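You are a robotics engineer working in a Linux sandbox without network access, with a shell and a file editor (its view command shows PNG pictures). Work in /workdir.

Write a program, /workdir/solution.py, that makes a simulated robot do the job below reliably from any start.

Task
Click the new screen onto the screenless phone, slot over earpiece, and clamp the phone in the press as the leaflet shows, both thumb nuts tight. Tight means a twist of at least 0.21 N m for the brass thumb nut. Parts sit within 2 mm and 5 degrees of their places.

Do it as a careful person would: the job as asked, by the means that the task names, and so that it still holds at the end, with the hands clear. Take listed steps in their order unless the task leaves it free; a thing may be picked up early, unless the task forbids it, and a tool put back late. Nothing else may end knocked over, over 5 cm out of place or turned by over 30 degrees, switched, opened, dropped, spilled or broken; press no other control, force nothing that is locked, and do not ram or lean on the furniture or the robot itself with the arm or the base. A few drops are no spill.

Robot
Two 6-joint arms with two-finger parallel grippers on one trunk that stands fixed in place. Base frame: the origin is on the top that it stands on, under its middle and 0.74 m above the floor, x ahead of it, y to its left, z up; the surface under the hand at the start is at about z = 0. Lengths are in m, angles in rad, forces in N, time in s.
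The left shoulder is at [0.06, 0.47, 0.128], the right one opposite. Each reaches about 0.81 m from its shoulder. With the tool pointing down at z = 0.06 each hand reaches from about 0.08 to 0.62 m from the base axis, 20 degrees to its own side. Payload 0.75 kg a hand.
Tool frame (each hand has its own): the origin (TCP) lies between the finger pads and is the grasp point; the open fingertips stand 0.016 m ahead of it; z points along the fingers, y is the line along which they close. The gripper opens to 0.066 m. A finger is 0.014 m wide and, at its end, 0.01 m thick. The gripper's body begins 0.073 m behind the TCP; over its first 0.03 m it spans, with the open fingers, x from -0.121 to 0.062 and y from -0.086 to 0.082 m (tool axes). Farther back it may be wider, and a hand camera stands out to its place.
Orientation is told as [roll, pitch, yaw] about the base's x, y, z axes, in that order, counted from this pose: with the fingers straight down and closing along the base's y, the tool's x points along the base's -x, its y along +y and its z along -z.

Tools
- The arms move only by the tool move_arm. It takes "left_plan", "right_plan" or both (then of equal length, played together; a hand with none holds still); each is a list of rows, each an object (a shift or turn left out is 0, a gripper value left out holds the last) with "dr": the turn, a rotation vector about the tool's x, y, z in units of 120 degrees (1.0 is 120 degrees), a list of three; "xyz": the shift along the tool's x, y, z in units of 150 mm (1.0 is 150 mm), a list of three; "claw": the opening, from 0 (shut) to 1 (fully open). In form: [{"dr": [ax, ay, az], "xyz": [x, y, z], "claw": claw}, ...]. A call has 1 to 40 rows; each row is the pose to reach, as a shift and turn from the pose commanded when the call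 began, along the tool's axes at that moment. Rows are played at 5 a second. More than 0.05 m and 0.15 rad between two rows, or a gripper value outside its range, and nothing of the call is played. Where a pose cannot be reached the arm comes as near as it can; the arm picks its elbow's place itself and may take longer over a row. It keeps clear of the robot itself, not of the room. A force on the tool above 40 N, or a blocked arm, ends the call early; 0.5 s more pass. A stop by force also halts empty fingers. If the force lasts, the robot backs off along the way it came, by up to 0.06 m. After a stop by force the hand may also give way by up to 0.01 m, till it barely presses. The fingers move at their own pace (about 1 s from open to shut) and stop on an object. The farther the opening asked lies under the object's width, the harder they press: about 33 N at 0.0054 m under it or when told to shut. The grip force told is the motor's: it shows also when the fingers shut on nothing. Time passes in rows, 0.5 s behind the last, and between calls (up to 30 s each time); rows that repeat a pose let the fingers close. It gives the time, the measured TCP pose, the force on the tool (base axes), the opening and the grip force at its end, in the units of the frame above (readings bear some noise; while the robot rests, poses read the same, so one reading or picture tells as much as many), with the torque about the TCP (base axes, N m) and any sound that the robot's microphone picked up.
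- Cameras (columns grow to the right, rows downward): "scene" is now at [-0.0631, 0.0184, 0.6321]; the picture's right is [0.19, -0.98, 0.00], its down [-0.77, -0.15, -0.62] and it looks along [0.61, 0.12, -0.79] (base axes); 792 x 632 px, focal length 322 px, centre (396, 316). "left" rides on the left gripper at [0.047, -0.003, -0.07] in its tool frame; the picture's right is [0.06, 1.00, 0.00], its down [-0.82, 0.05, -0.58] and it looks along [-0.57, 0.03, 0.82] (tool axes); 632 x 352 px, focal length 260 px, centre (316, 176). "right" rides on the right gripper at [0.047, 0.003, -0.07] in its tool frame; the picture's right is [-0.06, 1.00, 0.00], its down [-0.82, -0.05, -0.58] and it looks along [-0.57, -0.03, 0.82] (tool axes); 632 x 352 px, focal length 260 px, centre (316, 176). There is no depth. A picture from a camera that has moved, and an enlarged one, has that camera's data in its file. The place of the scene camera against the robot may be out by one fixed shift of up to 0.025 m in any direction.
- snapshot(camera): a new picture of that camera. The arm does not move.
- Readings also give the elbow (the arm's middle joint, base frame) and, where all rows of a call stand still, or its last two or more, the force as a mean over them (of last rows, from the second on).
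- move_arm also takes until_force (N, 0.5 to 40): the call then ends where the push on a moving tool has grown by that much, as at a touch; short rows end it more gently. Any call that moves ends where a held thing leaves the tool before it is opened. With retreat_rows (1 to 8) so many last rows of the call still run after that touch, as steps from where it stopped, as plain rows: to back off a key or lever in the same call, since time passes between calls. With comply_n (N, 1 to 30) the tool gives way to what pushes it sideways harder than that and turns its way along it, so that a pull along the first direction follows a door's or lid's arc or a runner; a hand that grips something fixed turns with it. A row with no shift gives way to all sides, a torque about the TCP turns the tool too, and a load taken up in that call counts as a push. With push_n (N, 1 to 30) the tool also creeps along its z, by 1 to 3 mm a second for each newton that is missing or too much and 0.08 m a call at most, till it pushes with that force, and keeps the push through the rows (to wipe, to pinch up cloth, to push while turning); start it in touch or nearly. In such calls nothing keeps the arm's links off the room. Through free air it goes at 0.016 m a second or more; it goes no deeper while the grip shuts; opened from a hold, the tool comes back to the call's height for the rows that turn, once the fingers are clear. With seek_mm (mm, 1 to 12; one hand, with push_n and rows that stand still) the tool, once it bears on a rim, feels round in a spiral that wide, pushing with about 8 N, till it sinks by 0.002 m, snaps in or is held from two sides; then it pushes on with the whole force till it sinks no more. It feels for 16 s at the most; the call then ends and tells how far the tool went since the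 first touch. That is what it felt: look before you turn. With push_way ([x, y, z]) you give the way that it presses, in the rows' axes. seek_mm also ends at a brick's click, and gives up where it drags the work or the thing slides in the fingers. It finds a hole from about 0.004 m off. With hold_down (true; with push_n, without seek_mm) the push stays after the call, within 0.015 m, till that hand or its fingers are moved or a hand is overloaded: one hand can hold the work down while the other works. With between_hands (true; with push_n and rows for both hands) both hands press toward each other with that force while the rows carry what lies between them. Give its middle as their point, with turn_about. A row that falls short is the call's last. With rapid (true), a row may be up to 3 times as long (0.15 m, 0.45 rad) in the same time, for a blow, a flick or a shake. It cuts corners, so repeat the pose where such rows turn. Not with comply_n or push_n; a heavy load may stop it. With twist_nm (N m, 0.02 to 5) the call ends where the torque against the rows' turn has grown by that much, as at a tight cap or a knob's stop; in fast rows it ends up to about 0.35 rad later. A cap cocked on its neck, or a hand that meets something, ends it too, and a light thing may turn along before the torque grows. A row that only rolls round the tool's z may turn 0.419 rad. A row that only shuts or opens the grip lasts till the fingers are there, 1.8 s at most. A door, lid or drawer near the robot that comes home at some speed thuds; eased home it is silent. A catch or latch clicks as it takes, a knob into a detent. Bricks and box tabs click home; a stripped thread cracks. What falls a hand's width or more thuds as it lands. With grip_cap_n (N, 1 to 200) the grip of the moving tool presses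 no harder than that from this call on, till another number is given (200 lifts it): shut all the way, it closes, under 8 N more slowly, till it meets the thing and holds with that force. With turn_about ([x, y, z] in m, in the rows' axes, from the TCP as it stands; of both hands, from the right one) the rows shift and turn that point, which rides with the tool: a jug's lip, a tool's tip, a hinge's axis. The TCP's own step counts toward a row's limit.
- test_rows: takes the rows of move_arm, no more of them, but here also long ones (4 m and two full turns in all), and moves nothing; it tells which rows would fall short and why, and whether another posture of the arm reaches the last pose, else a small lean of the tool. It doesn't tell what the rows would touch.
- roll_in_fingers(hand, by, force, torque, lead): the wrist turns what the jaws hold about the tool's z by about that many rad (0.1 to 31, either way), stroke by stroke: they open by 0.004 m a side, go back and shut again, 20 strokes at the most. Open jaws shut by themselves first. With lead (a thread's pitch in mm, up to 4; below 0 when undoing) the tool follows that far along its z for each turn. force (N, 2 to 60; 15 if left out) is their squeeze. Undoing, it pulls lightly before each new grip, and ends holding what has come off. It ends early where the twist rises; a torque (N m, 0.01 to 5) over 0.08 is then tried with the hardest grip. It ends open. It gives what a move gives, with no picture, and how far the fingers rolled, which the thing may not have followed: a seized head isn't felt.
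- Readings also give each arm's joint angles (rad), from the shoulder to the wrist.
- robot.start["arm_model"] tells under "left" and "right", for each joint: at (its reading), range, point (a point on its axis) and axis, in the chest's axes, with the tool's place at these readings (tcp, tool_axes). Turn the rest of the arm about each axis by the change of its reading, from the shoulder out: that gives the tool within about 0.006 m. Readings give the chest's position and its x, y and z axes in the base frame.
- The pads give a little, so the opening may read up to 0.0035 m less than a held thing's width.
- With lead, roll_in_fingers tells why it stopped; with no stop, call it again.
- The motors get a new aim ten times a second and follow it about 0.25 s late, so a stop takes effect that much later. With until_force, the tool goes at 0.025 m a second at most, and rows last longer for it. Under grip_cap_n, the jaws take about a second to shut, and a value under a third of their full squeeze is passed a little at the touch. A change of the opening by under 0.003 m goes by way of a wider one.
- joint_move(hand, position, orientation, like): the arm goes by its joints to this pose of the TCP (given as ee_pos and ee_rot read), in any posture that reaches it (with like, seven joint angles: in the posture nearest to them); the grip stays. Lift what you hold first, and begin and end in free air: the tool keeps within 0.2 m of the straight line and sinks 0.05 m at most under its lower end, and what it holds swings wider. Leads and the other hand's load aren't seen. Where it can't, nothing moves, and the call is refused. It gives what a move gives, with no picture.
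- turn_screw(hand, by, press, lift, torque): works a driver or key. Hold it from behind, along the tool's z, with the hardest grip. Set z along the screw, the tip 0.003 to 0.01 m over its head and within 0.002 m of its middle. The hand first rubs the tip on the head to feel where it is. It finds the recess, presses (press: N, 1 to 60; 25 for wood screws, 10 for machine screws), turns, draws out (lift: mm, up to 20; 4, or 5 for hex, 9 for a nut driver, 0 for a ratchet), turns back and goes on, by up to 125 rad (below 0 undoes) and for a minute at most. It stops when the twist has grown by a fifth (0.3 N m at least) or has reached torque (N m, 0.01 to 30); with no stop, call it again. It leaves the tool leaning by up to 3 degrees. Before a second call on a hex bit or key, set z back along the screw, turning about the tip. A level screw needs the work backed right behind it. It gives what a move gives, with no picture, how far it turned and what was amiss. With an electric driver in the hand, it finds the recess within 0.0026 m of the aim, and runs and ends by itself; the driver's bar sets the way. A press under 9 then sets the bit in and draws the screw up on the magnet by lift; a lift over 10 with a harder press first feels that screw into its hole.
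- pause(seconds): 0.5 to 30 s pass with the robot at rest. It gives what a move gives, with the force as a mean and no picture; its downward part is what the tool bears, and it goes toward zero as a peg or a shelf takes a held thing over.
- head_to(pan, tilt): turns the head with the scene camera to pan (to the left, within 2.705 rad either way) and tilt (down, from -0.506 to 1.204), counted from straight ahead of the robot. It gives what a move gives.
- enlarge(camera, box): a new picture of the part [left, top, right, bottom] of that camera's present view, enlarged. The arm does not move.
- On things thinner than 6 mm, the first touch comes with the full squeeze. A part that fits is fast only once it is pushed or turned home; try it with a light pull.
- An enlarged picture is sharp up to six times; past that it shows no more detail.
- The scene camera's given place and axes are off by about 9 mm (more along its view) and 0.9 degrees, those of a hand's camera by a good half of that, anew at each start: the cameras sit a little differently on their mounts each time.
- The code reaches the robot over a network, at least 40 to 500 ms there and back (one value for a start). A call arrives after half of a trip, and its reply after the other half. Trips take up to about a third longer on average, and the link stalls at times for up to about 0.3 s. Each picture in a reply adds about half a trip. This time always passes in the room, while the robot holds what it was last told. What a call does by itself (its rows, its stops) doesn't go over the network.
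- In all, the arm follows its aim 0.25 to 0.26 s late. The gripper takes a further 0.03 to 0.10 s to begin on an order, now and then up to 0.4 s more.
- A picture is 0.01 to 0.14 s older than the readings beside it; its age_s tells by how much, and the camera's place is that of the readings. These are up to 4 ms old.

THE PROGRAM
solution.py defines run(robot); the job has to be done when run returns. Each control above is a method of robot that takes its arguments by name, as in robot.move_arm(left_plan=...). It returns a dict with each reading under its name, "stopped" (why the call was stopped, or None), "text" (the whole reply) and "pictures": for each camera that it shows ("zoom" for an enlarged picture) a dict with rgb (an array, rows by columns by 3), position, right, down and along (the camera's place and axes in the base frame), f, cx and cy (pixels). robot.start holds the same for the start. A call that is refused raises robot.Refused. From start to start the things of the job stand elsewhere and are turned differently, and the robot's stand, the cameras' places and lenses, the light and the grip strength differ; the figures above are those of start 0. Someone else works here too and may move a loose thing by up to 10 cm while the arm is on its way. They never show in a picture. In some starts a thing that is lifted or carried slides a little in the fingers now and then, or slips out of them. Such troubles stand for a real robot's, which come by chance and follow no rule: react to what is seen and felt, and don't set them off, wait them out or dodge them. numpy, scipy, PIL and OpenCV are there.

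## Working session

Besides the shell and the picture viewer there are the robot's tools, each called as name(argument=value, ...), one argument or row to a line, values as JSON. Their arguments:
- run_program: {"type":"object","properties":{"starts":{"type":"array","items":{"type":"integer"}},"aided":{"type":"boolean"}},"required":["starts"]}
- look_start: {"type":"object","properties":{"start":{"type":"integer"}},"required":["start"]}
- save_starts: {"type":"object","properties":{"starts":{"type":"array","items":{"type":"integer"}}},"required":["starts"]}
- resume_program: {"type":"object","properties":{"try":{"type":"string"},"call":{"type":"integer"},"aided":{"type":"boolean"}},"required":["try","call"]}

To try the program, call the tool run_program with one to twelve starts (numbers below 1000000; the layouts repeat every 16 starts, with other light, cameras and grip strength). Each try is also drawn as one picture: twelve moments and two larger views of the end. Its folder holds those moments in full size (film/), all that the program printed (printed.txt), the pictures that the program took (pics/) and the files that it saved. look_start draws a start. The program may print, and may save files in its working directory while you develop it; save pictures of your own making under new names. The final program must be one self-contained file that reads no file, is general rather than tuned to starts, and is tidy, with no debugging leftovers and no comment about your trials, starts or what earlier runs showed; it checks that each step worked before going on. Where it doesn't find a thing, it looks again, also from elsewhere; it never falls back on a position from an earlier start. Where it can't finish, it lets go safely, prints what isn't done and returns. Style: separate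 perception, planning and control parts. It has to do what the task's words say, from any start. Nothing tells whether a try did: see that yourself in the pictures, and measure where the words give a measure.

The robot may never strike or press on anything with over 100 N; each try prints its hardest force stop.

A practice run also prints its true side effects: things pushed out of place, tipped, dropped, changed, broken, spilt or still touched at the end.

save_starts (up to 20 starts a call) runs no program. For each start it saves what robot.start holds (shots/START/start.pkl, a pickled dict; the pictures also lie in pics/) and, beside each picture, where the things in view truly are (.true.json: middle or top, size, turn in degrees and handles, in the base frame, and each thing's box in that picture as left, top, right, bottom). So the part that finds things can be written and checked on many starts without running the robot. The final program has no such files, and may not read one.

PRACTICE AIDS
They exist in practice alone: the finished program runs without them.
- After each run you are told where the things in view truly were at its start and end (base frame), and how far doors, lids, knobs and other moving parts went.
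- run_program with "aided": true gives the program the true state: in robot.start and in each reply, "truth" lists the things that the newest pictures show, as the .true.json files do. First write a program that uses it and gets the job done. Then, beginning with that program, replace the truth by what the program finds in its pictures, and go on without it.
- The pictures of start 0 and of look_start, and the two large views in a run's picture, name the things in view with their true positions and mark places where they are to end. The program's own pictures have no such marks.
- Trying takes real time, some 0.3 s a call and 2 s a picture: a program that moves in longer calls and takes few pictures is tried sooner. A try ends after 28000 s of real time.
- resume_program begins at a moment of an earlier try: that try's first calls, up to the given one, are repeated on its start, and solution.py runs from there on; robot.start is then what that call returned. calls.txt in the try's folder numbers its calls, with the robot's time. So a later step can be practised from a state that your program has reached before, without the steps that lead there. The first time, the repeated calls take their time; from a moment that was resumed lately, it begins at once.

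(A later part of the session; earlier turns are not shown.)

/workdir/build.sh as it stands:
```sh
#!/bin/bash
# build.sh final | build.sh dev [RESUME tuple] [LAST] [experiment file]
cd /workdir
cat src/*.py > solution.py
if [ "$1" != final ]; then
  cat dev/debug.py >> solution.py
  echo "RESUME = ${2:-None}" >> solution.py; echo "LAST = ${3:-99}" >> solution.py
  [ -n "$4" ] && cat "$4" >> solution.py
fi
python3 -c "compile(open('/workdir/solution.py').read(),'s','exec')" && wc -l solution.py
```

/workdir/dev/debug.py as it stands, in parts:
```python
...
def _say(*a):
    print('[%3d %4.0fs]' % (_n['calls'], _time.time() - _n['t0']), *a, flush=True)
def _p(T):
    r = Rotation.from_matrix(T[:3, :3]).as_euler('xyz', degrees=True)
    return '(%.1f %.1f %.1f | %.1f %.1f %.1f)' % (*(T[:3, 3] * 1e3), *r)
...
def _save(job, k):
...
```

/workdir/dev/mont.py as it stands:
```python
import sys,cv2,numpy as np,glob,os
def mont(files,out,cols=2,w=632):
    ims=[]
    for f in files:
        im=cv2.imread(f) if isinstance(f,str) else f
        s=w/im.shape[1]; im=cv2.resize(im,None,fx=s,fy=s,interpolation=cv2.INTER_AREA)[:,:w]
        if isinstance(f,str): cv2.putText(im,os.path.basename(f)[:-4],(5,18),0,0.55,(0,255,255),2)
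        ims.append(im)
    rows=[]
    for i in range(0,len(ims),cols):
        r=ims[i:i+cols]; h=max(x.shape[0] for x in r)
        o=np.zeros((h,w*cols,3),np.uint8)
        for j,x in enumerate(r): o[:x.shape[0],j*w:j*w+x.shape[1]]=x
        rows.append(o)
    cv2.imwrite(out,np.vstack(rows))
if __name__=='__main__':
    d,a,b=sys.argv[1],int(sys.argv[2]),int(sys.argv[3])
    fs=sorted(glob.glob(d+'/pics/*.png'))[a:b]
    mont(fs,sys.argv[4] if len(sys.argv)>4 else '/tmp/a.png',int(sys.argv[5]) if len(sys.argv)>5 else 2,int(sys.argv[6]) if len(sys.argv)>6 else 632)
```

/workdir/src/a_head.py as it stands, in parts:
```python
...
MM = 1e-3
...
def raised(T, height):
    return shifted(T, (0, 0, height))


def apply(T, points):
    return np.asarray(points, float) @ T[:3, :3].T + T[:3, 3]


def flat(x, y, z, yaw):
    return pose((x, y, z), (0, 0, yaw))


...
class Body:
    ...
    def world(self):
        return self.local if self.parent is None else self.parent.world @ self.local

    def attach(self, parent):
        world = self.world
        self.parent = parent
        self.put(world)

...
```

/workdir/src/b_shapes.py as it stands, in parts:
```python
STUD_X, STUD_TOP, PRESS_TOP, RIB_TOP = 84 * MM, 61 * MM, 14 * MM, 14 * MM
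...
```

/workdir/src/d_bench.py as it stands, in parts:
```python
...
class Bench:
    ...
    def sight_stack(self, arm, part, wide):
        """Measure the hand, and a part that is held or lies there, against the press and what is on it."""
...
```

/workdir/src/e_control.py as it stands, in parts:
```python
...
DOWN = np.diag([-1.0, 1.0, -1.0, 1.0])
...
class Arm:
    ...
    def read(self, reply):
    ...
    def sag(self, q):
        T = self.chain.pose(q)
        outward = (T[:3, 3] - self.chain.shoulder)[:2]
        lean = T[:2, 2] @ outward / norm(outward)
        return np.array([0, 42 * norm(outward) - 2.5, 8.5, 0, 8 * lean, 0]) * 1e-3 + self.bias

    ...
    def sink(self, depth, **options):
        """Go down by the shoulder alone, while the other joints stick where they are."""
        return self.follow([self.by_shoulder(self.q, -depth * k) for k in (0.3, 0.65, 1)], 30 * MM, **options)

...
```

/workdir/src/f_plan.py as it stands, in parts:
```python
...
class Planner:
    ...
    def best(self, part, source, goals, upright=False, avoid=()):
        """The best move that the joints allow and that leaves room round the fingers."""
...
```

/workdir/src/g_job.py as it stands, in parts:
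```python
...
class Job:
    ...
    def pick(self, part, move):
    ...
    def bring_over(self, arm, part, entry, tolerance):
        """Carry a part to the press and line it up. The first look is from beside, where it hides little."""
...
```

```bash
cd /workdir && cat src/e_control.py
```

```text
# =============================================================================
# Control
# =============================================================================

DOWN = np.diag([-1.0, 1.0, -1.0, 1.0])
JOINTS = [0, 1, 3, 4, 5, 6]
WAIST, SHOULDER, ROLL = 0, 1, 5
TRAVEL_HEIGHT = 0.115


class Chain:
    """The kinematics of one arm."""

    def __init__(self, start, side):
        model, chest = start['arm_model'][side], np.array(start['chest position'])
        self.at = np.array(model['at'])[JOINTS]
        self.limits = np.array(model['range'])[JOINTS]
        self.points = np.array(model['point'])[JOINTS] + chest
        self.axes = np.array(model['axis'])[JOINTS]
        self.axes /= np.linalg.norm(self.axes, axis=1, keepdims=True)
        self.home = pose(model['tcp'] + chest, Rotation.from_matrix(np.array(model['tool_axes']).T).as_rotvec())
        self.shoulder = self.points[SHOULDER]
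        self.wrist = apply(inv(self.home), self.points[4])

    def forward(self, q):
        """The tool's pose and its Jacobian, in the tool's axes."""
        T, points, axes = np.eye(4), [], []
        for point, axis, angle in zip(self.points, self.axes, q - self.at):
            points.append(apply(T, point))
            axes.append(T[:3, :3] @ axis)
            turn = pose(turn=axis * angle)
            turn[:3, 3] = point - turn[:3, :3] @ point
            T = T @ turn
        T, axes = T @ self.home, np.array(axes)
        return T, np.vstack([(np.cross(axes, T[:3, 3] - points) @ T[:3, :3]).T, (axes @ T[:3, :3]).T])

    def pose(self, q):
        return self.forward(q)[0]

    def inverse(self, T, q=None):
        q = self.guess(T) if q is None else q.copy()
        for _ in range(30):
            now, J = self.forward(q)
            miss = between(now, T)
            if norm(miss) < 1e-6:
                break
            step = np.linalg.solve(J.T @ J + 1e-5 * np.eye(6), J.T @ miss)
            q += step * min(1, 0.4 / np.abs(step).max())
        return q

    def guess(self, T):
        """The start posture, with the waist and the roll turned toward a pose."""
        (x0, y0), (x1, y1) = (self.points[4] - self.shoulder)[:2], (apply(T, self.wrist) - self.shoulder)[:2]
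        swing = wrap(np.arctan2(y1, x1) - np.arctan2(y0, x0))
        q = self.at.copy()
        q[WAIST] += swing * np.sign(self.axes[WAIST, 2])
        q[ROLL] = wrap(q[ROLL] + (yaw_of(T) - yaw_of(self.home) - swing) * np.sign(self.axes[ROLL, 2]))
        return q

    def stretch(self, T):
        """The distance from the shoulder to the wrist with the tool at a pose."""
        return norm(apply(T, self.wrist) - self.shoulder)

    def radius(self, q):
        return norm((self.pose(q)[:3, 3] - self.shoulder)[:2])


class HandError:
    """Learns how the true hand differs from its reading: by joint offsets, a shift, and a local rest."""

    OFFSETS = np.array([0.012, 0.012, 0.012, 0.025, 0.025, 0.04])
    LOCAL, OLD, NEW = spread(2, 2, 0.7, 0.7), spread(1.5, 1.5, 0.6, 0.6), spread(0.02, 0.02, 0.01, 0.01)

    def __init__(self, chain):
        self.chain = chain
        self.places, self.errors, self.weights = [], [], None

    def describe(self, q):
        T, J = self.chain.forward(q)
        return q, np.c_[J * self.OFFSETS, np.vstack([T[:3, :3].T * 5 * MM, np.zeros((3, 3))])]

    def covariance(self, a, b):
        return a[1] @ b[1].T + np.exp(-(norm(a[0] - b[0]) / 0.5) ** 2) * np.diag(self.LOCAL ** 2)

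    def learn(self, q, error):
        older = [k for k, place in enumerate(self.places) if norm(place[0] - q) > 0.06][-25:]
        self.places = [self.places[k] for k in older] + [self.describe(q)]
        self.errors = [self.errors[k] for k in older] + [error]
        K = np.block([[self.covariance(a, b) for b in self.places] for a in self.places])
        noise = np.concatenate([self.OLD] * len(older) + [self.NEW])
        self.weights = np.linalg.solve(K + np.diag(noise ** 2), np.concatenate(self.errors))

    def at(self, q):
        if not self.places:
            return np.zeros(6)
        here = self.describe(q)
        return np.hstack([self.covariance(here, place) for place in self.places]) @ self.weights


class Arm:
    """Moves one soft arm so that its true hand comes to the pose asked for.

    The joints sag, stick and then jump. Each aim therefore leads its joint by
    the friction, and fine moves are repeated until the readings are right.
    """

    JUMP = 0.002

    def __init__(self, robot, side):
        self.robot, self.side = robot, side
        self.chain = Chain(robot.start, side)
        self.error = HandError(self.chain)
        self.hand = Body('hand', gripper_shape())
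        self.blades = [Body('blade', blade_shape(k), parent=self.hand) for k in (-1, 1)]
        self.bulk = [self.hand] + self.blades
        self.q = np.array(robot.start[side + '_joint angles'])[JOINTS]
        self.read(robot.start)
        self.aim, self.bias = self.q.copy(), np.zeros(6)
        self.camera = Body('camera', parent=self.hand)
        self.camera.put(camera_pose(robot.start['pictures'][side]))
        self.mount = self.camera.local
        self.finger_views = []
        self.calibrate_camera(View(robot.start['pictures'][side], self.camera))
        self.parked = False

    # ----- readings -----

    def read(self, reply):
        self.reply = reply
        turn = Rotation.from_euler('xyz', reply[self.side + '_ee_rot']).as_rotvec()
        self.q = self.chain.inverse(pose(reply[self.side + '_ee_pos'], turn) @ DOWN,
                                    np.array(reply[self.side + '_joint angles'])[JOINTS])
        self.gap = reply[self.side + '_finger_gap']
        self.hand.local = self.true_pose(self.q)
        for k, blade in zip((-1, 1), self.blades):
            blade.local = pose((0, k * self.gap / 2, 0))

    def true_pose(self, q):
        return moved(self.chain.pose(q), self.error.at(q))

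    def joints_for(self, T, near=None):
        q = self.chain.inverse(T, near)
        for _ in range(3):
            q = self.chain.inverse(T @ inv(moved(np.eye(4), self.error.at(q))), q)
        return q

    def learn(self):
        """Take the hand's present, measured pose as true."""
        self.error.learn(self.q, between(self.chain.pose(self.q), self.hand.world))

    def picture(self):
        return View(self.robot.snapshot(camera=self.side)['pictures'][self.side], self.camera)

    def calibrate_camera(self, view):
        """Find how the camera sits on the hand, from the fingers that it sees."""
        fingers = [Body('finger', finger_shape(k), blade.local, self.hand) for k, blade in zip((-1, 1), self.blades)]
        self.finger_views += [(view, finger) for finger in fingers]
        self.camera.local = self.mount
        Fit(self.finger_views, {self.camera: spread(4.5, 5, 0.35, 0.35)}, []).search((4, 2, 1)).refine()

    # ----- moves -----

    def sag(self, q):
        T = self.chain.pose(q)
        outward = (T[:3, 3] - self.chain.shoulder)[:2]
        lean = T[:2, 2] @ outward / norm(outward)
        return np.array([0, 42 * norm(outward) - 2.5, 8.5, 0, 8 * lean, 0]) * 1e-3 + self.bias

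    def friction(self, q):
        return np.array([2.3, 3.5 + 23 * self.chain.radius(q), 7.5, 3.5, 4, 4]) * 1e-3

    def play(self, aims, claw=None, **options):
        """Send joint aims as rows. Tells whether all were played."""
        self.parked = False
        for k in range(0, len(aims), 40):
            origin, rows = self.chain.pose(self.aim), []
            for aim in aims[k:k + 40]:
                step = between(origin, self.chain.pose(aim))
                rows.append({'xyz': (step[:3] / 0.15).tolist(), 'dr': (step[3:] / (120 * DEG)).tolist()})
            if claw is not None:
                rows[0]['claw'] = claw
            self.read(self.robot.move_arm(**{self.side + '_plan': rows}, **options))
            self.aim = aim
            if self.reply['stopped']:
                self.aim = self.q - self.sag(self.q)
                return False
        return True

    def spaced(self, aims, stride):
        """The aims with others between them, so that no row is too long."""
        out, last = [], self.aim
        for aim in aims:
            step = between(self.chain.pose(last), self.chain.pose(aim))
            count = int(max(norm(step[:3]) / stride, norm(step[3:]) / 0.12, np.abs(aim - last).max() / 0.12)) + 1
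            out += [last + (aim - last) * (k + 1) / count for k in range(count)]
            last = aim
        return out

    def follow(self, way, stride, claw=None, rest=True, **options):
        """Go along joint readings. At the end the aim lets the joints rest, unless they are to push on."""
        aims, anchor, sense = [], self.q, np.zeros(6)
        for q in way:
            moves = np.abs(q - anchor) > 0.0012
            sense, anchor = np.where(moves, np.sign(q - anchor), sense), np.where(moves, q, anchor)
            aims.append(q - self.sag(q) + sense * self.friction(q))
        last = way[-1] - self.sag(way[-1]) if rest else aims[-1]
        return self.play(self.spaced(aims, stride) + [aims[-1], last], claw, **options)

    def line(self, start, target, stride):
        """Joint readings along the straight way from a posture to a pose."""
        origin, way = self.true_pose(start), [start]
        step = between(origin, target)
        count = int(max(norm(step[:3]) / stride, norm(step[3:]) / 0.1)) + 1
        for k in range(count):
            way.append(self.joints_for(moved(origin, step * (k + 1) / count), way[-1]))
        return way[1:]

    def go(self, *targets, stride=14 * MM, **options):
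        """Go straight to each pose in turn."""
        way = [self.q]
        for target in targets:
            way += self.line(way[-1], target, stride)
        return self.follow(way[1:], 30 * MM, **options)

    def travel(self, target, claw=None):
        """Up, across above everything and clear of the mast, and down to a pose."""
        here = self.hand.world
        rise = self.line(self.q, raised(here, max(TRAVEL_HEIGHT - here[2, 3], 0)), 10 * MM)
        top = self.joints_for(raised(target, max(TRAVEL_HEIGHT - target[2, 3], 0)))
        way = list(rise)
        for goal in (self.clear_of_mast(rise[-1]), self.clear_of_mast(top), top):
            start = way[-1]
            count = int(np.abs(goal - start).max() / 0.02)
            way += [self.kept_high(start + (goal - start) * (k + 1) / count) for k in range(count)]
        way += [top] + self.line(top, target, 20 * MM)
        if not self.follow(self.thinned(way), 40 * MM, claw):
            raise Trouble('the %s arm met something on its way' % self.side)

    def thinned(self, way):
        """The way with as few rows as a calm pace allows."""
        out = [way[0]]
        for q, after in zip(way[1:], way[2:]):
            step = between(self.chain.pose(out[-1]), self.chain.pose(after))
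            if norm(step[:3]) > 32 * MM or norm(step[3:]) > 0.115:
                out.append(q)
        return out + [way[-1]]

    def clear_of_mast(self, q):
        q = q.copy()
        while norm(self.chain.pose(q)[:2, 3]) < 0.21:
            q[WAIST] -= 0.02
        return q

    def kept_high(self, q):
        lack = max(TRAVEL_HEIGHT - self.true_pose(q)[2, 3], 0)
        return q - np.eye(6)[SHOULDER] * lack / self.chain.radius(q)

    def park(self):
        """Go out of the way, to where the arm hides nothing."""
        if self.parked:
            return
        place = pose((0.3, self.chain.shoulder[1], 0.22)) @ DOWN
        if self.hand.world[2, 3] < 0.2:
            self.travel(place)
        self.read(self.robot.joint_move(hand=self.side, position=place[:3, 3].tolist(), orientation=[0, 0, 0]))
        self.aim, self.parked = self.chain.inverse(place, self.q), True

    def nudge(self, miss):
        """Lessen miss(q), a vector in m, with the joints that promise most for their jumps."""
        now = miss(self.q)
        J = np.array([miss(self.q + 1e-3 * unit) - now for unit in np.eye(6)]).T / 1e-3
        options = []
        for chosen in list(product((False, True), repeat=6))[1:]:
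            step, part = np.zeros(6), J[:, chosen]
            step[list(chosen)] = -np.linalg.solve(part.T @ part + 4e-4 * np.eye(sum(chosen)), part.T @ now)
            if np.all(np.abs(step[list(chosen)]) > 0.0013):
                options.append((norm(now + J @ step) ** 2 + norm(part * self.JUMP) ** 2, step))
        if options:
            step = min(options, key=lambda option: option[0])[1]
            goal = self.q + step
            self.follow([goal], 30 * MM)
            self.bias += 0.2 * (step != 0) * np.clip(self.q - goal, -0.005, 0.005)

    def settle(self, miss, good, tries):
        """Nudge until good(miss) holds."""
        for _ in range(tries):
            if good(miss(self.q)):
                return True
            self.nudge(miss)
        return good(miss(self.q))

    def by_shoulder(self, q, height):
        """The posture that lies higher by the shoulder's turn alone."""
        return q - np.eye(6)[SHOULDER] * height / self.chain.radius(q)

    def sink(self, depth, **options):
        """Go down by the shoulder alone, while the other joints stick where they are."""
        return self.follow([self.by_shoulder(self.q, -depth * k) for k in (0.3, 0.65, 1)], 30 * MM, **options)

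    def grip(self, gap):
        """Open to a gap, or shut with 0."""
        self.play([self.aim], claw=min(gap / FULL_GAP, 1.0))
```

```bash
cd /workdir && cat src/f_plan.py src/g_job.py
```

```text
# =============================================================================
# Planning
# =============================================================================

Move = namedtuple('Move', 'cost arm source grasp goal')

# How high the fingertips stand over a part's underside when they hold it.
BITE = {'mould': 2.5 * MM, 'pad': 2.5 * MM, 'plate': 3 * MM, 'phone': 1.5 * MM, 'screen': -1.3 * MM, 'nut': 6 * MM}
LONGEST_STRETCH = 0.59


def opening_for(part):
    return min(part.shape.width + 14 * MM, FULL_GAP)


def grasp_pose(part, yaw, lean, along):
    """The tool's pose in a part's axes. A nut is held on the wrist's own axis."""
    turn = flat(0, 0, 0, yaw) @ DOWN @ pose(turn=(0, lean, 0))
    middle = apply(turn, FINGER_TIP * (part.shape.symmetry > 0, 1, 1))
    lowest = apply(turn, FINGER_TIP + np.array([[-4.8 * MM, 0, 0], [4.8 * MM, 0, 0]]))[:, 2].min()
    return shifted(turn, (along - middle[0], -middle[1], BITE[part.name] - lowest))


def alike(part, T):
    """All poses in which a part lies just as it does at T."""
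    return [T @ flat(0, 0, 0, yaw) for yaw in np.arange(0, 2 * np.pi - 0.01, part.shape.symmetry or 15 * DEG)]


def cloud(shape, spacing=7 * MM):
    """Points all over a shape's solids."""
    points = []
    for corners in shape.corners:
        for k, a in enumerate(corners):
            points += [np.linspace(a, b, int(norm(a - b) / spacing) + 2) for b in corners[:k]]
    return np.unique((np.vstack(points) / (3 * MM)).round(), axis=0) * 3 * MM


def distance_to(body, points):
    local = apply(inv(body.world), points)
    return min((local @ planes[:, :3].T + planes[:, 3]).max(axis=1).min() for planes in body.shape.solids)


class Planner:
    """Chooses the arm and the grasp that take a part from where it is to where it belongs."""

    def __init__(self, bench, arms):
        self.bench, self.arms = bench, arms
        mast = Shape()
        mast.drum(0, 0, 0, 800, 30)
        mast.drum(0, 0, 0, 25, 60)
        self.mast = Body('mast', mast)
        self.body_points = cloud(gripper_shape())
        self.blade_points = [cloud(blade_shape(k), 4 * MM) for k in (-1, 1)]

    def reach_cost(self, arm, T):
        stretch = arm.chain.stretch(raised(T, max(TRAVEL_HEIGHT - T[2, 3], 0)))
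        roll = abs(arm.chain.guess(T)[ROLL])
        if stretch > LONGEST_STRETCH or roll > 2.8:
            return np.inf
        near_leaflet = apply(T, self.body_points[::20])[:, 0].max() - 0.5
        return 80 * max(stretch - 0.56, 0) + 0.3 * roll + 30 * max(near_leaflet, 0)

    def room(self, part, T):
        """The least distance between the open gripper at a pose and the other things."""
        gap = opening_for(part)
        points = [self.body_points] + [p + (0, k * gap / 2, 0) for k, p in zip((-1, 1), self.blade_points)]
        points = apply(T, np.vstack(points))
        others = [body for body in self.bench.known if body is not part and norm(body.world[:2, 3] - T[:2, 3]) < 0.3]
        return min(distance_to(body, points) for body in others + [self.mast])

    def pose_cost(self, arm, part, T):
        q = arm.chain.inverse(T)
        inside = np.all((q > arm.chain.limits[:, 0] + 0.08) & (q < arm.chain.limits[:, 1] - 0.08))
        if not inside or norm(between(arm.chain.pose(q), T)) > 1e-4:
            return np.inf
        return 0.0

    def moves(self, part, source, goals, upright=False):
        """The possible moves, the cheapest first, as far as reach can tell."""
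        found = []
        leans = [0] if upright else [0, 5, -5, 10, -10, 15, -15, 20, -20, 25, -25, 30, -30]
        alongs = [0, 15, -15, 30, -30] if part.name in ('phone', 'screen') else [0] if part.name == 'nut' else [0, 12, -12]
        sources = alike(part, source)
        for arm in self.arms:
            for yaw in ((0, np.pi) if part.shape.symmetry > np.pi else (0,)):
                for lean in leans:
                    for along in alongs:
                        grasp = grasp_pose(part, yaw, lean * DEG, along * MM)
                        starts = sorted((self.reach_cost(arm, T @ grasp), k) for k, T in enumerate(sources))
                        cost, j = min((self.reach_cost(arm, T @ grasp), j) for j, T in enumerate(goals))
                        cost += 0.08 * abs(lean) + 0.06 * abs(along)
                        found += [Move(cost + more, arm, sources[k], grasp, goals[j]) for more, k in starts if cost + more < np.inf]
        return sorted(found, key=lambda move: move.cost)

    def best(self, part, source, goals, upright=False, avoid=()):
        """The best move that the joints allow and that leaves room round the fingers."""
        best = None
        for move in self.moves(part, source, goals, upright)[:60]:
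            if best is not None and move.cost >= best.cost:
                break
            start, end = move.source @ move.grasp, move.goal @ move.grasp
            cost = move.cost + self.pose_cost(move.arm, part, start) + self.pose_cost(move.arm, part, end)
            cost += 3 * sum(norm(between(start, tried) * (1, 1, 1, 0.05, 0.05, 0.05)) < 6 * MM for tried in avoid)
            cost += max(5 - self.room(part, start) / MM, 0) ** 2 / 5
            if cost < (np.inf if best is None else best.cost):
                best = move._replace(cost=cost)
        return best


def level_over(body, height):
    """A level pose over a body, at a height above the table."""
    return flat(*body.world[:2, 3], height, yaw_of(body.world))


class Job:
    """The steps of the leaflet."""

    def __init__(self, robot):
        self.robot = robot
        self.arms = [Arm(robot, side) for side in ('left', 'right')]
        self.bench = Bench(robot, self.arms)
        self.planner = Planner(self.bench, self.arms)

    def make_room_for(self, arm):
        for other in self.arms:
            if other is not arm:
                other.park()

    def get_ready(self):
        bench = self.bench
        for arm in self.arms:
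            arm.park()
        bench.survey()
        arm = self.arms[0]
        x, y = bench.press.world[:2, 3]
        arm.travel(flat(x, y + 0.13, 0.16, -np.pi / 2) @ DOWN)
        if not bench.align_with_arm(arm):
            raise Trouble('the hand camera does not find the press')

    # ----- picking up -----

    def pick(self, part, move):
        arm, bench = move.arm, self.bench
        part.local = move.source
        self.make_room_for(arm)
        over = part.shape.top - BITE[part.name] + 7 * MM
        along = 0.3 if part.shape.symmetry else 1.0

        def target(height):
            return part.world @ raised(move.grasp, height)

        def bring_to(height, sideways, upward):
            def miss(q):
                T = inv(part.world) @ arm.true_pose(q)
                shift = apply(T, FINGER_TIP) - apply(raised(move.grasp, height), FINGER_TIP)
                return np.r_[shift * (along, 1, sideways / upward), 0.04 * between(move.grasp, T)[3:]]
            return arm.settle(miss, lambda m: np.abs(m).max() < sideways, 5)

        arm.travel(raised(target(0), 60 * MM), claw=opening_for(part) / FULL_GAP)
        if not bench.sight_part(arm, part, wide=True):
            return False
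        arm.go(target(over))
        if not bench.sight_part(arm, part, wide=False):
            return False
        bring_to(over, 1.3 * MM, 4 * MM)
        arm.go(target(0), stride=5 * MM)
        bring_to(0, 1.3 * MM, 1 * MM)
        arm.grip(0)
        if not self.holds(arm, part):
            return False
        part.attach(arm.hand)
        return True

    @staticmethod
    def holds(arm, part):
        return -5 * MM < arm.gap - part.shape.width < 2 * MM

    # ----- putting in place -----

    def line_up(self, arm, part, entry, height, tolerance):
        """Hold the part a little above its entry, so that sinking by the shoulder brings it there."""
        ends = np.array([[-0.42, 0, 0], [0.42, 0, 0]]) * part.shape.length

        def miss(q):
            held = arm.true_pose(q) @ part.local
            above = held[2, 3] - entry()[2, 3]
            off = apply(arm.true_pose(arm.by_shoulder(q, -above)) @ part.local, ends) - apply(entry(), ends)
            return np.r_[off[:, :2].ravel(), 0.3 * (above - height), 0.03 * held[:2, 2]]

        def within(limit):
            return lambda m: max(norm(m[:2]), norm(m[2:4]), *np.abs(m[4:])) < limit

        for _ in range(4):
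            arm.settle(miss, within(tolerance), 7)
            if not self.bench.sight_stack(arm, part, wide=False):
                return False
            if within(1.25 * tolerance)(miss(arm.q)):
                return True
        return within(2 * tolerance)(miss(arm.q))

    def bring_over(self, arm, part, entry, tolerance):
        """Carry a part to the press and line it up. The first look is from beside, where it hides little."""
        clear = max(STUD_TOP + 8 * MM - entry()[2, 3], 0)
        arm.travel(shifted(entry(), (45 * MM, 0, clear + 7 * MM)) @ inv(part.local))
        if not self.holds(arm, part) or not self.bench.sight_stack(arm, part, wide=True):
            return False
        arm.go(raised(entry(), clear) @ inv(part.local), raised(entry(), 4 * MM) @ inv(part.local))
        return self.line_up(arm, part, entry, 3.5 * MM, tolerance)

    def let_go(self, arm, part):
        part.attach(None)
        arm.grip(arm.gap + 7 * MM)
        arm.go(raised(arm.hand.world, 35 * MM))

    def place(self, arm, part, seat, entry_height):
        bench = self.bench
        if not self.bring_over(arm, part, lambda: raised(seat(), entry_height), 0.6 * MM):
            return False
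        arm.sink(min(part.world[2, 3] - seat()[2, 3] + 0.5 * MM, 10 * MM))
        if entry_height > 10 * MM:
            bench.sight_stack(arm, part, wide=False)
            arm.go(raised(seat(), -0.5 * MM) @ inv(part.local), stride=6 * MM)
        self.let_go(arm, part)
        return bench.sight_stack(arm, part, wide=False)

    def install(self, part, seat, entry_height):
        goals = alike(part, seat())
        move = self.planner.best(part, part.world, goals, upright=part.name == 'nut')
        if not self.pick(part, move):
            raise Trouble('pick')
        turn = inv(seat()) @ move.goal
        if not self.place(move.arm, part, lambda: seat() @ turn, entry_height):
            raise Trouble('place')
        self.bench.stack.append(part)
        return move

    def hang_on_studs(self, part, height):
        self.install(part, lambda: level_over(self.bench.press, height), STUD_TOP - height)

    def fit_mould(self):
        self.hang_on_studs(self.bench.mould, PRESS_TOP)

    def fit_phone(self):
        mould = self.bench.mould
        turn = flat(0, 0, 0, 0 if np.sin(yaw_of(mould.world)) < 0 else np.pi)
        self.install(self.bench.phone, lambda: level_over(mould, 22 * MM) @ turn, 4 * MM)

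    def fit_screen(self):
        self.install(self.bench.screen, lambda: level_over(self.bench.phone, 30 * MM), 0 * MM)

    def fit_pad(self):
        self.hang_on_studs(self.bench.pad, 29.5 * MM)

    def fit_plate(self):
        self.hang_on_studs(self.bench.plate, 37.5 * MM)

    def steps(self):
        return [('look at the bench', self.get_ready), ('put the mould on the studs', self.fit_mould),
                ('lay the phone in the mould', self.fit_phone), ('click the screen on', self.fit_screen),
                ('lay the pad on', self.fit_pad), ('lay the plate on', self.fit_plate)]


def run(robot):
    job = Job(robot)
    for name, step in job.steps():
        step()
```

```bash
cd /workdir && cat dev/debug.py dev/exp4.py dev/util.py; ls runs shots start0/pics
```

```text
# ---- development only ----
import pickle as _pickle, time as _time, os as _os, traceback as _tb, sys as _sys
np.set_printoptions(precision=2, suppress=True, linewidth=200)
_n = {'calls': 0, 'pic': 0, 't0': _time.time()}
_log = []
def _say(*a):
    print('[%3d %4.0fs]' % (_n['calls'], _time.time() - _n['t0']), *a, flush=True)
def _p(T):
    r = Rotation.from_matrix(T[:3, :3]).as_euler('xyz', degrees=True)
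    return '(%.1f %.1f %.1f | %.1f %.1f %.1f)' % (*(T[:3, 3] * 1e3), *r)
def _d(v):
    return '(%.2f %.2f %.2f | %.2f %.2f %.2f)' % (*(v[:3] * 1e3), *(v[3:] / DEG))
class _Robot:
    def __init__(s, r): s._r = r; s.start = r.start; s.Refused = r.Refused
    def __getattr__(s, k):
        if k.startswith('_'): raise AttributeError(k)
        f = getattr(s._r, k)
        def g(**kw):
            out = f(**kw); _n['calls'] += 1
            t = out.get('text', '')
            extra = [l for l in t.split('\n') if not l.startswith(('clock', 'left_', 'right_', 'chest', 'head pan', 'left joints allow', 'right joints allow', 'stops so far'))]
            if out.get('stopped') or (k not in ('snapshot', 'enlarge') and any(extra)): _say('   ', k, 'stopped:', out.get('stopped'), extra)
            return out
        return g
def _draw(fit, tag):
    views = []
    for v, _ in fit.pairs:
        if v not in views: views.append(v)
    ims = []
    for v in views:
        im = cv2.resize(np.clip(v.rgb[:, :, ::-1], 0, 255).astype(np.uint8), None, fx=1.5, fy=1.5, interpolation=cv2.INTER_CUBIC)
        for s in fit.sights:
            if s.view is v:
                good = (s.trust > 0) & (np.abs(s.misses()) < np.maximum(0.9, 0.35 * s.per_mm))
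                for p, g in zip(s.pixels, good):
                    q = (p + 0.5) * 1.5 - 0.5
                    cv2.circle(im, (int(q[0] * 16), int(q[1] * 16)), 16, (255, 255, 0) if g else (255, 0, 255), -1, cv2.LINE_AA, 4)
        ims.append(im)
    w = max(i.shape[1] for i in ims)
    cv2.imwrite('fit_%03d_%s.jpg' % (_n['calls'], tag), np.vstack([np.pad(i, ((0, 0), (0, w - i.shape[1]), (0, 0))) for i in ims]), [1, 88])
_last = {}
def _wrap(cls, name, after=None, before=None):
    f = getattr(cls, name)
    def g(self, *a, **k):
        b = before(self, *a, **k) if before else None
        out = f(self, *a, **k)
        if after: after(self, out, b, *a, **k)
        return out
    setattr(cls, name, g)
_wrap(Fit, 'refine', lambda s, o, b, *a, **k: _last.update(fit=s))
def _agree(fit):
    return ' '.join('%s%s:%.2f/%d' % ('c.' if s.view.camera.parent else 'f.', s.body.name, s.agreement(), len(s.edges)) for s in fit.sights if len(s.edges) >= 8)
def _sight_before(s, arm, *a, **k):
    part = a[0] if a else None
    return arm.hand.world.copy(), (part.local.copy() if part else None)
def _sight_after(tag):
    def f(s, out, b, arm, *a, **k):
        fit = _last['fit']; _draw(fit, tag); part = a[0] if a else None
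        _say(tag, part.name if part else '', out, k, 'hand moved', _d(between(b[0], arm.hand.world)), 'err', _d(arm.error.at(arm.q)))
        _say('      ', _agree(fit))
        if tag == 'stack':
            _say('       part moved', _d(between(b[1], part.local)), 'in press', _p(inv(s.press.world) @ part.world), 'in hand', _p(DOWN @ inv(arm.hand.world) @ part.world))
            far = [v for v, _ in fit.pairs if v.camera is s.scene]; close = [v for v, _ in fit.pairs if v.camera is not s.scene]
            if far and out:
                T0 = part.world.copy(); f2 = Fit([(far[0], part)] + [(far[0], x) for x in s.stack if x is not part], {part: spread(20, 20, 5, 5 if part.shape.symmetry else .01), s.scene: spread(5, 5, 1, 1)}, s.blockers()).refine((1, .8, .5, .5))
                _say('       scene-only shift (base)', (part.world - T0)[:3, 3] * 1e3, 'rot', between(T0, part.world)[3:] / DEG); f2.undo()
        if tag == 'part':
            _say('       tip in part', apply(inv(part.world) @ arm.hand.world, FINGER_TIP) * 1e3)
    return f
_wrap(Bench, 'sight_part', _sight_after('part'), _sight_before)
_wrap(Bench, 'sight_stack', _sight_after('stack'), _sight_before)
_wrap(Bench, 'align_with_arm', _sight_after('align'), _sight_before)
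_wrap(Bench, 'find', lambda s, o, b, part, *a, **k: (_draw(_last['fit'], 'find') if o is not None else 0, _say('find', part.name, o is not None, _p(part.world), _agree(_last['fit']))))
_wrap(Bench, 'survey', lambda s, o, b: [_say('  ', x.name, _p(x.world)) for x in s.known])
def _played(s, out, b, aims, claw=None, **k):
    _log.append((s.side, _n['calls'], _sys._getframe(2).f_code.co_name, np.array(aims), s.q.copy(), s.bias.copy(), s.reply[s.side + '_force']))
    _say('   ', s.side[0], '/'.join(_sys._getframe(i).f_code.co_name for i in (2, 3, 4) if _sys._getframe(i).f_code.co_name not in ('g', 'follow')), len(aims), 'rows; at', _p(s.hand.world @ DOWN), 'lag', np.round((s.q - s.aim - s.sag(s.q)) * 1e3, 1), 'F', s.reply[s.side + '_force'], 'gap %.1f' % (s.gap * 1e3))
_wrap(Arm, 'play', _played)
_wrap(Planner, 'best', lambda s, o, b, part, *a, **k: _say('plan', part.name, None if o is None else (round(o.cost, 2), o.arm.side, 'grasp', _p(o.grasp @ DOWN), 'goal', _p(o.goal))))
def _save(job, k):
    robots = [(o, o.robot) for o in [job, job.bench] + job.arms]
    for o, _ in robots: o.robot = None
    keep = job.bench.overview._maps; job.bench.overview._maps = {}
    for a in job.arms:
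        a.reply = {x: y for x, y in a.reply.items() if x != 'pictures'}
        for v, _ in a.finger_views: v._maps = {}
    class P(_pickle.Pickler):
        def reducer_override(s, o):
            if isinstance(o, type) and o.__name__ in globals() and globals()[o.__name__] is o and o.__module__ == Job.__module__: return eval, (o.__name__,)
            return NotImplemented
    with open('state_%d.pkl' % k, 'wb') as f: P(f).dump(job)
    for o, r in robots: o.robot = r
    _say('=== saved state', k, 'at call', _n['calls'])
def _load(path, robot):
    class U(_pickle.Unpickler):
        def find_class(s, m, n):
            if n == 'eval': return lambda x: globals()[x]
            return super().find_class(m, n)
    job = U(open(path, 'rb')).load()
    for o in [job, job.bench] + job.arms: o.robot = robot
    return job
def run(robot):
    robot = _Robot(robot); first = 0
    if RESUME:
        job = _load('/workdir/runs/%s/state_%d.pkl' % RESUME[:2], robot); first = RESUME[1]; _n['calls'] = RESUME[2]
        job.planner = Planner(job.bench, job.arms)
    else:
        job = Job(robot)
        for a in job.arms: _say(a.side, 'mount', _d(between(a.mount, a.camera.local)))
    try:
        if 'experiment' in globals(): first = experiment(job)
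        if first is None: return
        for k, (name, step) in enumerate(job.steps()):
            if k < first or k > LAST: continue
            _say('=== step', k, name); step(); _save(job, k + 1)
    except Exception:
        print(_tb.format_exc())
    finally:
        _pickle.dump(_log, open('log.pkl', 'wb'))
def experiment(job):
    b=job.bench; arm=job.arms[1]; robot=job.robot
    arm.grip(0)
    G=shifted(grasp_pose(b.screen,np.pi,-20*DEG,0),(0,0,1.3*MM+2*MM))
    arm.go(raised(b.screen.world@G,4*MM))
    arm.sink(10*MM,rest=False)
    arm.go(raised(b.screen.world@G,25*MM)); arm.grip(0.066)
    b.sight_stack(arm,b.screen,wide=False)
    return 4
import sys; sys.path.insert(0,'/workdir/dev')
import numpy as np, cv2, json, glob, os, pickle
from mont import mont
def load(path):
    path=path.replace('.png','')
    d=json.load(open(path+'.json')); d={k:(np.array(v) if isinstance(v,list) else v) for k,v in d.items()}
    d['rgb']=cv2.imread(path+'.png')[:,:,::-1].copy(); d['name']=path.split('/')[-3][:3]+'/'+os.path.basename(path)
    return d
def pic(run,n):
    return load(glob.glob(f'/workdir/runs/{run:03d}_*/pics/{n:03d}_*.png')[0])
def srcs(*names):
    return ''.join(open(n).read() for n in names)
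def campose(p):
    T=np.eye(4); R=np.c_[p['right'],p['down'],p['along']]; U,_,V=np.linalg.svd(R); T[:3,:3]=U@V; T[:3,3]=p['position']; return T
def draw(view,sights,scale=1,crop=None):
    im=np.clip(view.rgb[:,:,::-1],0,255).astype(np.uint8).copy()
    if scale!=1: im=cv2.resize(im,None,fx=scale,fy=scale,interpolation=cv2.INTER_CUBIC)
    for s in sights:
        if s.view is not view: continue
        good=(s.trust>0)&(np.abs(s.misses())<np.maximum(0.9,0.35*s.per_mm))
        for p,g in zip(s.pixels,good):
            q=(p+0.5)*scale-0.5
            cv2.circle(im,(int(q[0]*16),int(q[1]*16)),16,(255,255,0) if g else (255,0,255),-1,cv2.LINE_AA,4)
    return im
runs:
002_start0
003_start0
004_start0
005_start0
006_start0
007_start0
007_start8
008_start0
009_start0
010_start0
011_start0
011_start5
012_start0
013_start0
014_start0

shots:
0
1
10
11
12
13
14
15
2
3
4
5
6
7
8
9

start0/pics:
000_left.json
000_left.png
000_right.json
000_right.png
000_scene.json
000_scene.png
```

View /workdir/start0/pics/000_scene.png

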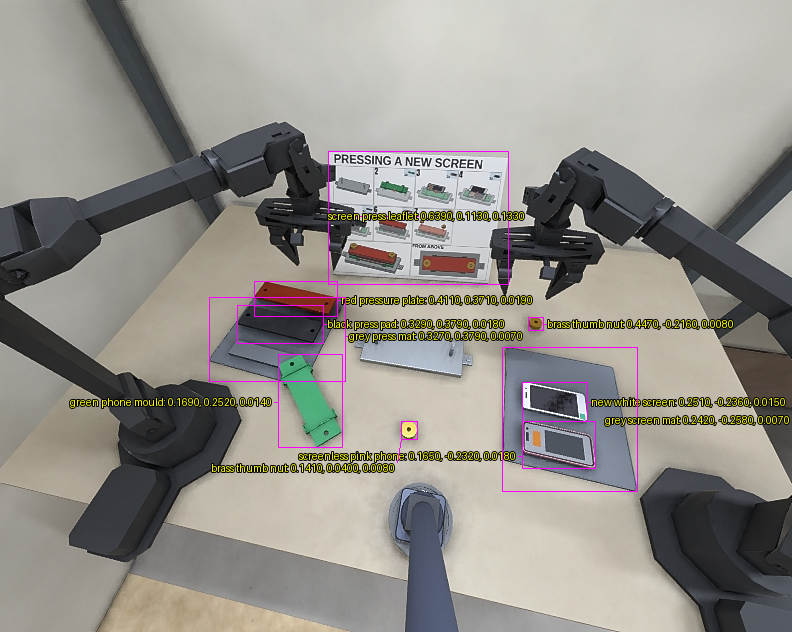

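```bash
cd /workdir; ls runs/014_start0 runs/014_start0/film; tail -60 runs/014_start0/printed.txt | cut -c1-230
```

```text
runs/014_start0:
calls.txt
film
film.png
fit_128_stack.jpg
fit_132_part.jpg
fit_134_part.jpg
fit_141_stack.jpg
fit_146_stack.jpg
fit_151_stack.jpg
fit_154_stack.jpg
fit_159_stack.jpg
fit_161_part.jpg
fit_163_part.jpg
fit_169_stack.jpg
fit_179_stack.jpg
fit_182_stack.jpg
fit_187_stack.jpg
log.pkl
pics
printed.txt
solution.py
state_5.pkl
state_6.pkl

runs/014_start0/film:
00_222s.png
01_237s.png
02_237s.png
03_251s.png
04_264s.png
05_264s.png
06_282s.png
07_282s.png
08_298s.png
09_315s.png
10_315s.png
11_315s.png
[151   73s] stack pad True {'wide': False} hand moved (0.04 0.13 -0.13 | 0.06 -0.04 -0.06) err (0.54 1.29 0.15 | 0.55 1.06 -1.79)
[151   73s]        c.press:0.88/16 c.pad:1.00/69 f.press:0.94/120 f.mould:0.94/103 f.phone:0.43/30 f.screen:0.94/73 f.pad:0.98/109
[151   73s]        part moved (0.13 -0.02 -0.06 | 0.01 -0.01 0.02) in press (-0.5 -0.5 64.5 | -0.1 -0.4 -179.8) in hand (-3.7 0.1 -18.9 | -0.4 0.0 -0.1)
[151   73s]        scene-only shift (base) [-0.1  -0.04  0.05] rot [0.06 0.16 0.09]
[152   76s]     l sink 5 rows; at (318.8 52.9 74.9 | -0.3 0.6 -89.7) lag [ 0.2 -1.3 -2.  -0.4  1.7  0.2] F [-1.9, 0.9, -1.8] gap 54.6
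[154   79s] stack pad True {'wide': False} hand moved (0.03 -0.02 0.11 | -0.04 -0.01 -0.01) err (0.58 1.25 0.21 | 0.51 1.05 -1.79)
[154   79s]        c.press:1.00/15 c.pad:1.00/69 f.press:0.95/119 f.mould:0.98/85 f.phone:0.36/28 f.screen:0.98/66 f.pad:0.98/110
[154   79s]        part moved (-0.03 -0.00 -0.02 | -0.01 0.01 0.02) in press (0.5 0.1 55.6 | -0.6 0.6 -179.8) in hand (-3.7 0.1 -18.9 | -0.4 0.1 -0.1)
[154   80s]        scene-only shift (base) [-0.25 -0.06  0.32] rot [-0.    0.15  0.08]
[155   83s]     l go 7 rows; at (319.7 52.1 58.0 | 0.7 -0.6 -89.7) lag [ -1.5 -15.7  -8.6   0.9  13.    1.2] F [-3.6, 6.4, 7.5] gap 54.6
[156   84s]     l grip/let_go 1 rows; at (320.6 50.9 57.1 | 0.8 -0.9 -89.7) lag [ -2.  -12.7 -10.6   1.4   7.5   0.6] F [-0.1, 0.1, 1.5] gap 61.9
[157   86s]     l go 6 rows; at (321.1 49.7 93.0 | 0.8 -1.0 -89.7) lag [-0.1  2.1 -6.9  1.3  2.7  0. ] F [-1.1, 1.4, -1.3] gap 61.9
[159   92s] stack pad True {'wide': False} hand moved (-0.66 -0.02 0.43 | 0.06 -0.20 0.12) err (-0.08 1.28 0.76 | 0.56 0.85 -1.68)
[159   92s]        c.press:0.90/80 c.mould:1.00/11 c.phone:0.33/15 c.pad:0.91/67 f.press:0.90/206 f.mould:0.99/64 f.phone:0.05/22 f.screen:0.95/20 f.pad:0.97/119
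[159   92s]        part moved (-0.25 -0.75 -9.39 | -0.64 0.73 -0.43) in press (-0.7 -0.5 29.3 | -0.3 0.1 179.7) in hand (-8.0 -2.5 -62.8 | -1.1 1.3 -0.4)
[159   92s]        scene-only shift (base) [-0.12  0.01  0.22] rot [0.15 0.1  0.07]
[159   92s] === saved state 5 at call 159
[159   92s] === step 5 lay the plate on
[159   92s] plan plate (np.float64(0.58), 'left', 'grasp', '(4.0 0.0 18.8 | 0.0 0.0 0.0)', 'goal', '(318.8 56.5 37.5 | 0.0 0.0 -90.0)')
[160   98s]     l travel 16 rows; at (411.2 363.7 94.4 | -0.4 0.4 -94.9) lag [ 1.7 -2.6 -4.5 -0.6  0.6  4.5] F [1.0, -0.4, -0.8] gap 65.7
[161  100s] part plate True {'wide': True} hand moved (0.50 0.71 -0.48 | 0.35 0.38 -0.35) err (-1.11 -0.22 -0.57 | 1.62 0.85 -2.03)
[161  100s]        c.plate:0.97/73
[161  100s]        tip in part [-0.25  1.16 65.65]
[162  103s]     l go 6 rows; at (411.2 364.1 47.5 | -0.5 0.2 -94.9) lag [-1.  -2.  -2.3  2.3 -0.8  0. ] F [-0.6, 0.3, -0.6] gap 65.7
[163  104s] part plate True {'wide': False} hand moved (0.19 -0.36 0.25 | 0.13 0.20 -0.04) err (-0.95 -0.89 -0.20 | 1.72 0.96 -2.00)
[163  104s]        c.plate:0.95/74
[163  104s]        tip in part [ 0.03  0.79 18.05]
[164  106s]     l go 6 rows; at (411.1 363.7 33.3 | -0.3 0.3 -95.1) lag [ 1.7 -2.5 -0.8 -0.7 -4.2  0.9] F [0.6, -0.3, -1.0] gap 65.7
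[165  107s]     l nudge 3 rows; at (410.0 364.8 33.2 | -0.6 0.6 -95.0) lag [ 0.2 -0.3 -2.9 -2.8  4.9  3.4] F [-2.0, -0.6, -2.0] gap 65.7
[166  109s]     l grip/pick 1 rows; at (410.5 364.5 33.3 | -0.5 0.5 -94.8) lag [-0.2 -0.2 -2.9 -0.2  3.   4.1] F [0.2, -0.3, -0.9] gap 53.8
[167  115s]     l travel 18 rows; at (364.5 53.4 96.6 | 0.2 0.2 -89.9) lag [-1.4 -2.   0.8  0.3  2.5 -4.7] F [-3.6, 3.9, -4.0] gap 53.8
[169  121s] stack plate True {'wide': True} hand moved (0.21 0.47 -0.30 | 0.58 0.05 -0.01) err (0.41 1.28 0.23 | 1.18 0.93 -1.70)
[169  121s]        c.press:0.93/47 c.pad:0.80/25 c.plate:0.96/70 f.press:0.88/218 f.mould:1.00/64 f.phone:0.10/21 f.screen:1.00/20 f.pad:0.98/134 f.plate:1.00/121
[169  121s]        part moved (0.14 0.62 0.58 | -0.00 0.35 0.29) in press (1.1 -46.0 77.4 | -0.6 0.4 -179.9) in hand (-3.8 0.0 -19.2 | -0.3 0.2 0.1)
[169  121s]        scene-only shift (base) [-0.38  0.08  0.4 ] rot [0.08 0.06 0.06]
[170  127s]     l go 7 rows; at (318.0 53.0 77.7 | -0.3 0.3 -90.1) lag [-0.1 13.3  0.3  2.5 -0.5 -1.6] F [-1.0, 0.5, -3.5] gap 53.8
[171  130s]     l nudge 3 rows; at (319.6 51.8 78.0 | 0.2 0.0 -90.1) lag [ 0.3 12.1 -1.2 -2.  -5.1  0.5] F [2.0, -2.6, -4.4] gap 53.8
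[172  131s]     l nudge 3 rows; at (318.8 52.5 79.1 | -0.1 0.2 -90.1) lag [-0.6 10.  -1.1  3.2  0.5 -1.6] F [1.7, -3.3, -3.1] gap 53.8
[173  133s]     l nudge 3 rows; at (318.6 52.4 80.0 | 0.0 -0.0 -90.0) lag [ 0.5  5.9  2.5 -0.1 -2.5  2.5] F [-0.7, -0.6, -3.8] gap 53.8
[174  135s]     l nudge 3 rows; at (318.6 51.4 81.0 | 0.0 -0.1 -90.1) lag [ 0.6  8.2 -4.8  1.2  2.4 -0.7] F [1.6, -3.1, -3.4] gap 53.8
[175  136s]     l nudge 3 rows; at (318.6 51.9 82.0 | -0.1 -0.0 -90.0) lag [-0.8  5.1 -2.4  4.6  1.8  0. ] F [2.1, -2.8, -3.0] gap 53.8
[176  138s]     l nudge 3 rows; at (319.2 51.4 83.8 | 0.2 -0.4 -90.0) lag [-0.1 -0.9  1.3  2.  -4.5  0.2] F [0.5, -0.6, -3.2] gap 53.8
[177  139s]     l nudge 3 rows; at (318.7 52.0 84.1 | 0.0 -0.1 -90.0) lag [ 0.1  0.6 -1.7  0.3  2.2 -0.1] F [-0.8, 0.6, -3.7] gap 53.8
[179  142s] stack plate True {'wide': False} hand moved (0.44 0.07 -0.09 | -0.05 0.12 -0.03) err (0.58 1.33 0.27 | 0.73 1.10 -1.69)
[179  142s]        c.press:0.73/15 c.plate:1.00/72 f.press:0.97/112 f.mould:0.99/64 f.phone:0.05/22 f.screen:0.95/20 f.pad:1.00/64 f.plate:1.00/112
[179  142s]        part moved (0.05 0.05 -0.10 | -0.53 -0.03 -0.02) in press (-0.2 0.0 64.5 | -0.7 0.1 -180.0) in hand (-3.8 0.1 -19.3 | -0.8 0.2 0.0)
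[179  142s]        scene-only shift (base) [-0.61 -0.1   0.81] rot [-0.01  0.23  0.14]
[180  145s]     l sink 5 rows; at (318.2 52.8 75.7 | -0.4 0.7 -90.0) lag [ 0.1 -3.9  1.4  1.  -3.  -0.3] F [0.2, 0.3, -3.8] gap 53.8
[182  148s] stack plate True {'wide': False} hand moved (0.09 0.14 -0.11 | 0.01 0.08 0.04) err (0.67 1.46 0.11 | 0.74 1.18 -1.65)
[182  148s]        c.press:1.00/20 c.plate:0.97/72 f.press:0.93/112 f.mould:0.99/64 f.phone:0.05/22 f.screen:0.90/20 f.pad:1.00/60 f.plate:1.00/110
[182  148s]        part moved (0.07 0.00 0.02 | -0.00 -0.06 0.02) in press (0.5 0.6 56.2 | -1.2 0.8 180.0) in hand (-3.7 0.1 -19.3 | -0.8 0.1 0.1)
[182  148s]        scene-only shift (base) [-0.63 -0.15  0.91] rot [0.   0.28 0.18]
[183  152s]     l go 6 rows; at (319.3 52.9 57.0 | 0.8 -0.1 -90.0) lag [-1.   0.9 -3.8 -1.   3.7  0.3] F [-0.8, 0.7, -0.2] gap 53.8
[184  153s]     l grip/let_go 1 rows; at (318.9 52.6 57.1 | 0.7 -0.2 -90.0) lag [-0.8  0.1 -3.1  1.   2.7 -0.2] F [1.0, -0.8, -0.6] gap 60.5
[185  155s]     l go 5 rows; at (319.3 51.9 96.3 | 0.8 -0.6 -89.9) lag [-1.  -5.6 -4.9  2.4  3.6 -1.3] F [1.2, -0.5, 0.3] gap 60.5
[187  158s] stack plate True {'wide': False} hand moved (-0.15 0.04 -0.13 | -0.14 -0.17 0.13) err (0.52 1.55 0.08 | 0.60 1.02 -1.51)
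[187  158s]        c.press:0.75/64 c.plate:1.00/66 f.press:0.92/161 f.mould:0.96/65 f.phone:0.05/21 f.screen:0.86/21 f.pad:0.90/56 f.plate:0.94/121
[187  158s]        part moved (-0.15 -0.13 -0.35 | -0.98 -0.24 -0.11) in press (0.3 -0.6 37.0 | -0.9 -0.2 179.9) in hand (-5.7 -0.9 -59.1 | -1.9 0.6 0.1)
[187  159s]        scene-only shift (base) [-0.45 -0.04  0.66] rot [0.12 0.41 0.28]
[187  159s] === saved state 6 at call 187
```

```bash
cd /workdir && python3 - <<'E'
import re
s=open('src/g_job.py').read()
s=s.replace("""        ends = np.array([[-0.42, 0, 0], [0.42, 0, 0]]) * part.shape.length
""","""        ends = np.array([[-0.42, 0, 0], [0.42, 0, 0]]) * part.shape.length * (part.shape.symmetry > 0)
""")
open('src/g_job.py','w').write(s)
s=open('src/e_control.py').read()
s=s.replace("self.aim = self.q - self.sag(self.q)\n                return False","self.aim = self.q.copy()\n                return False")
open('src/e_control.py','w').write(s)
E
cat > dev/exp5.py <<'E'
def experiment(job):
    b=job.bench; robot=job.robot
    nut=min(b.nuts,key=lambda n:n.world[0,3])
    stud=apply(b.press.world,[[STUD_X,0,0],[-STUD_X,0,0]]); stud=stud[stud[:,1].argmax()]
    seat=lambda: flat(stud[0],stud[1],STUD_TOP,-np.pi/2)
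    move=job.planner.best(nut,nut.world,[seat()],upright=True)
    arm=move.arm
    _say(job.pick(nut,move), arm.gap)
    _say(job.bring_over(arm,nut,seat,0.5*MM))
    arm.sink(nut.world[2,3]-STUD_TOP+3*MM)
    b.sight_stack(arm,nut,wide=False)
    _save(job,7)
    r=robot.roll_in_fingers(hand=arm.side,by=3.0,lead=1.25,force=15)
    print(r['text']); arm.read(r); _say(_p(arm.hand.world@DOWN))
    nut.attach(None)
    b.sight_stack(arm,nut,wide=False)
    r=robot.roll_in_fingers(hand=arm.side,by=12.0,lead=1.25,force=15)
    print(r['text']); arm.read(r); _say(_p(arm.hand.world@DOWN))
    nut.local=raised(nut.local,-2.4*MM)
    b.sight_stack(arm,nut,wide=False)
    _save(job,8)
E
./build.sh dev "('014_start0',6,187)" 99 dev/exp5.py; tail -3 runs/014_start0/calls.txt | cut -c1-200
```

```text
1599 solution.py
185 314.8 s move_arm
186 314.8 s snapshot
187 314.9 s enlarge
```

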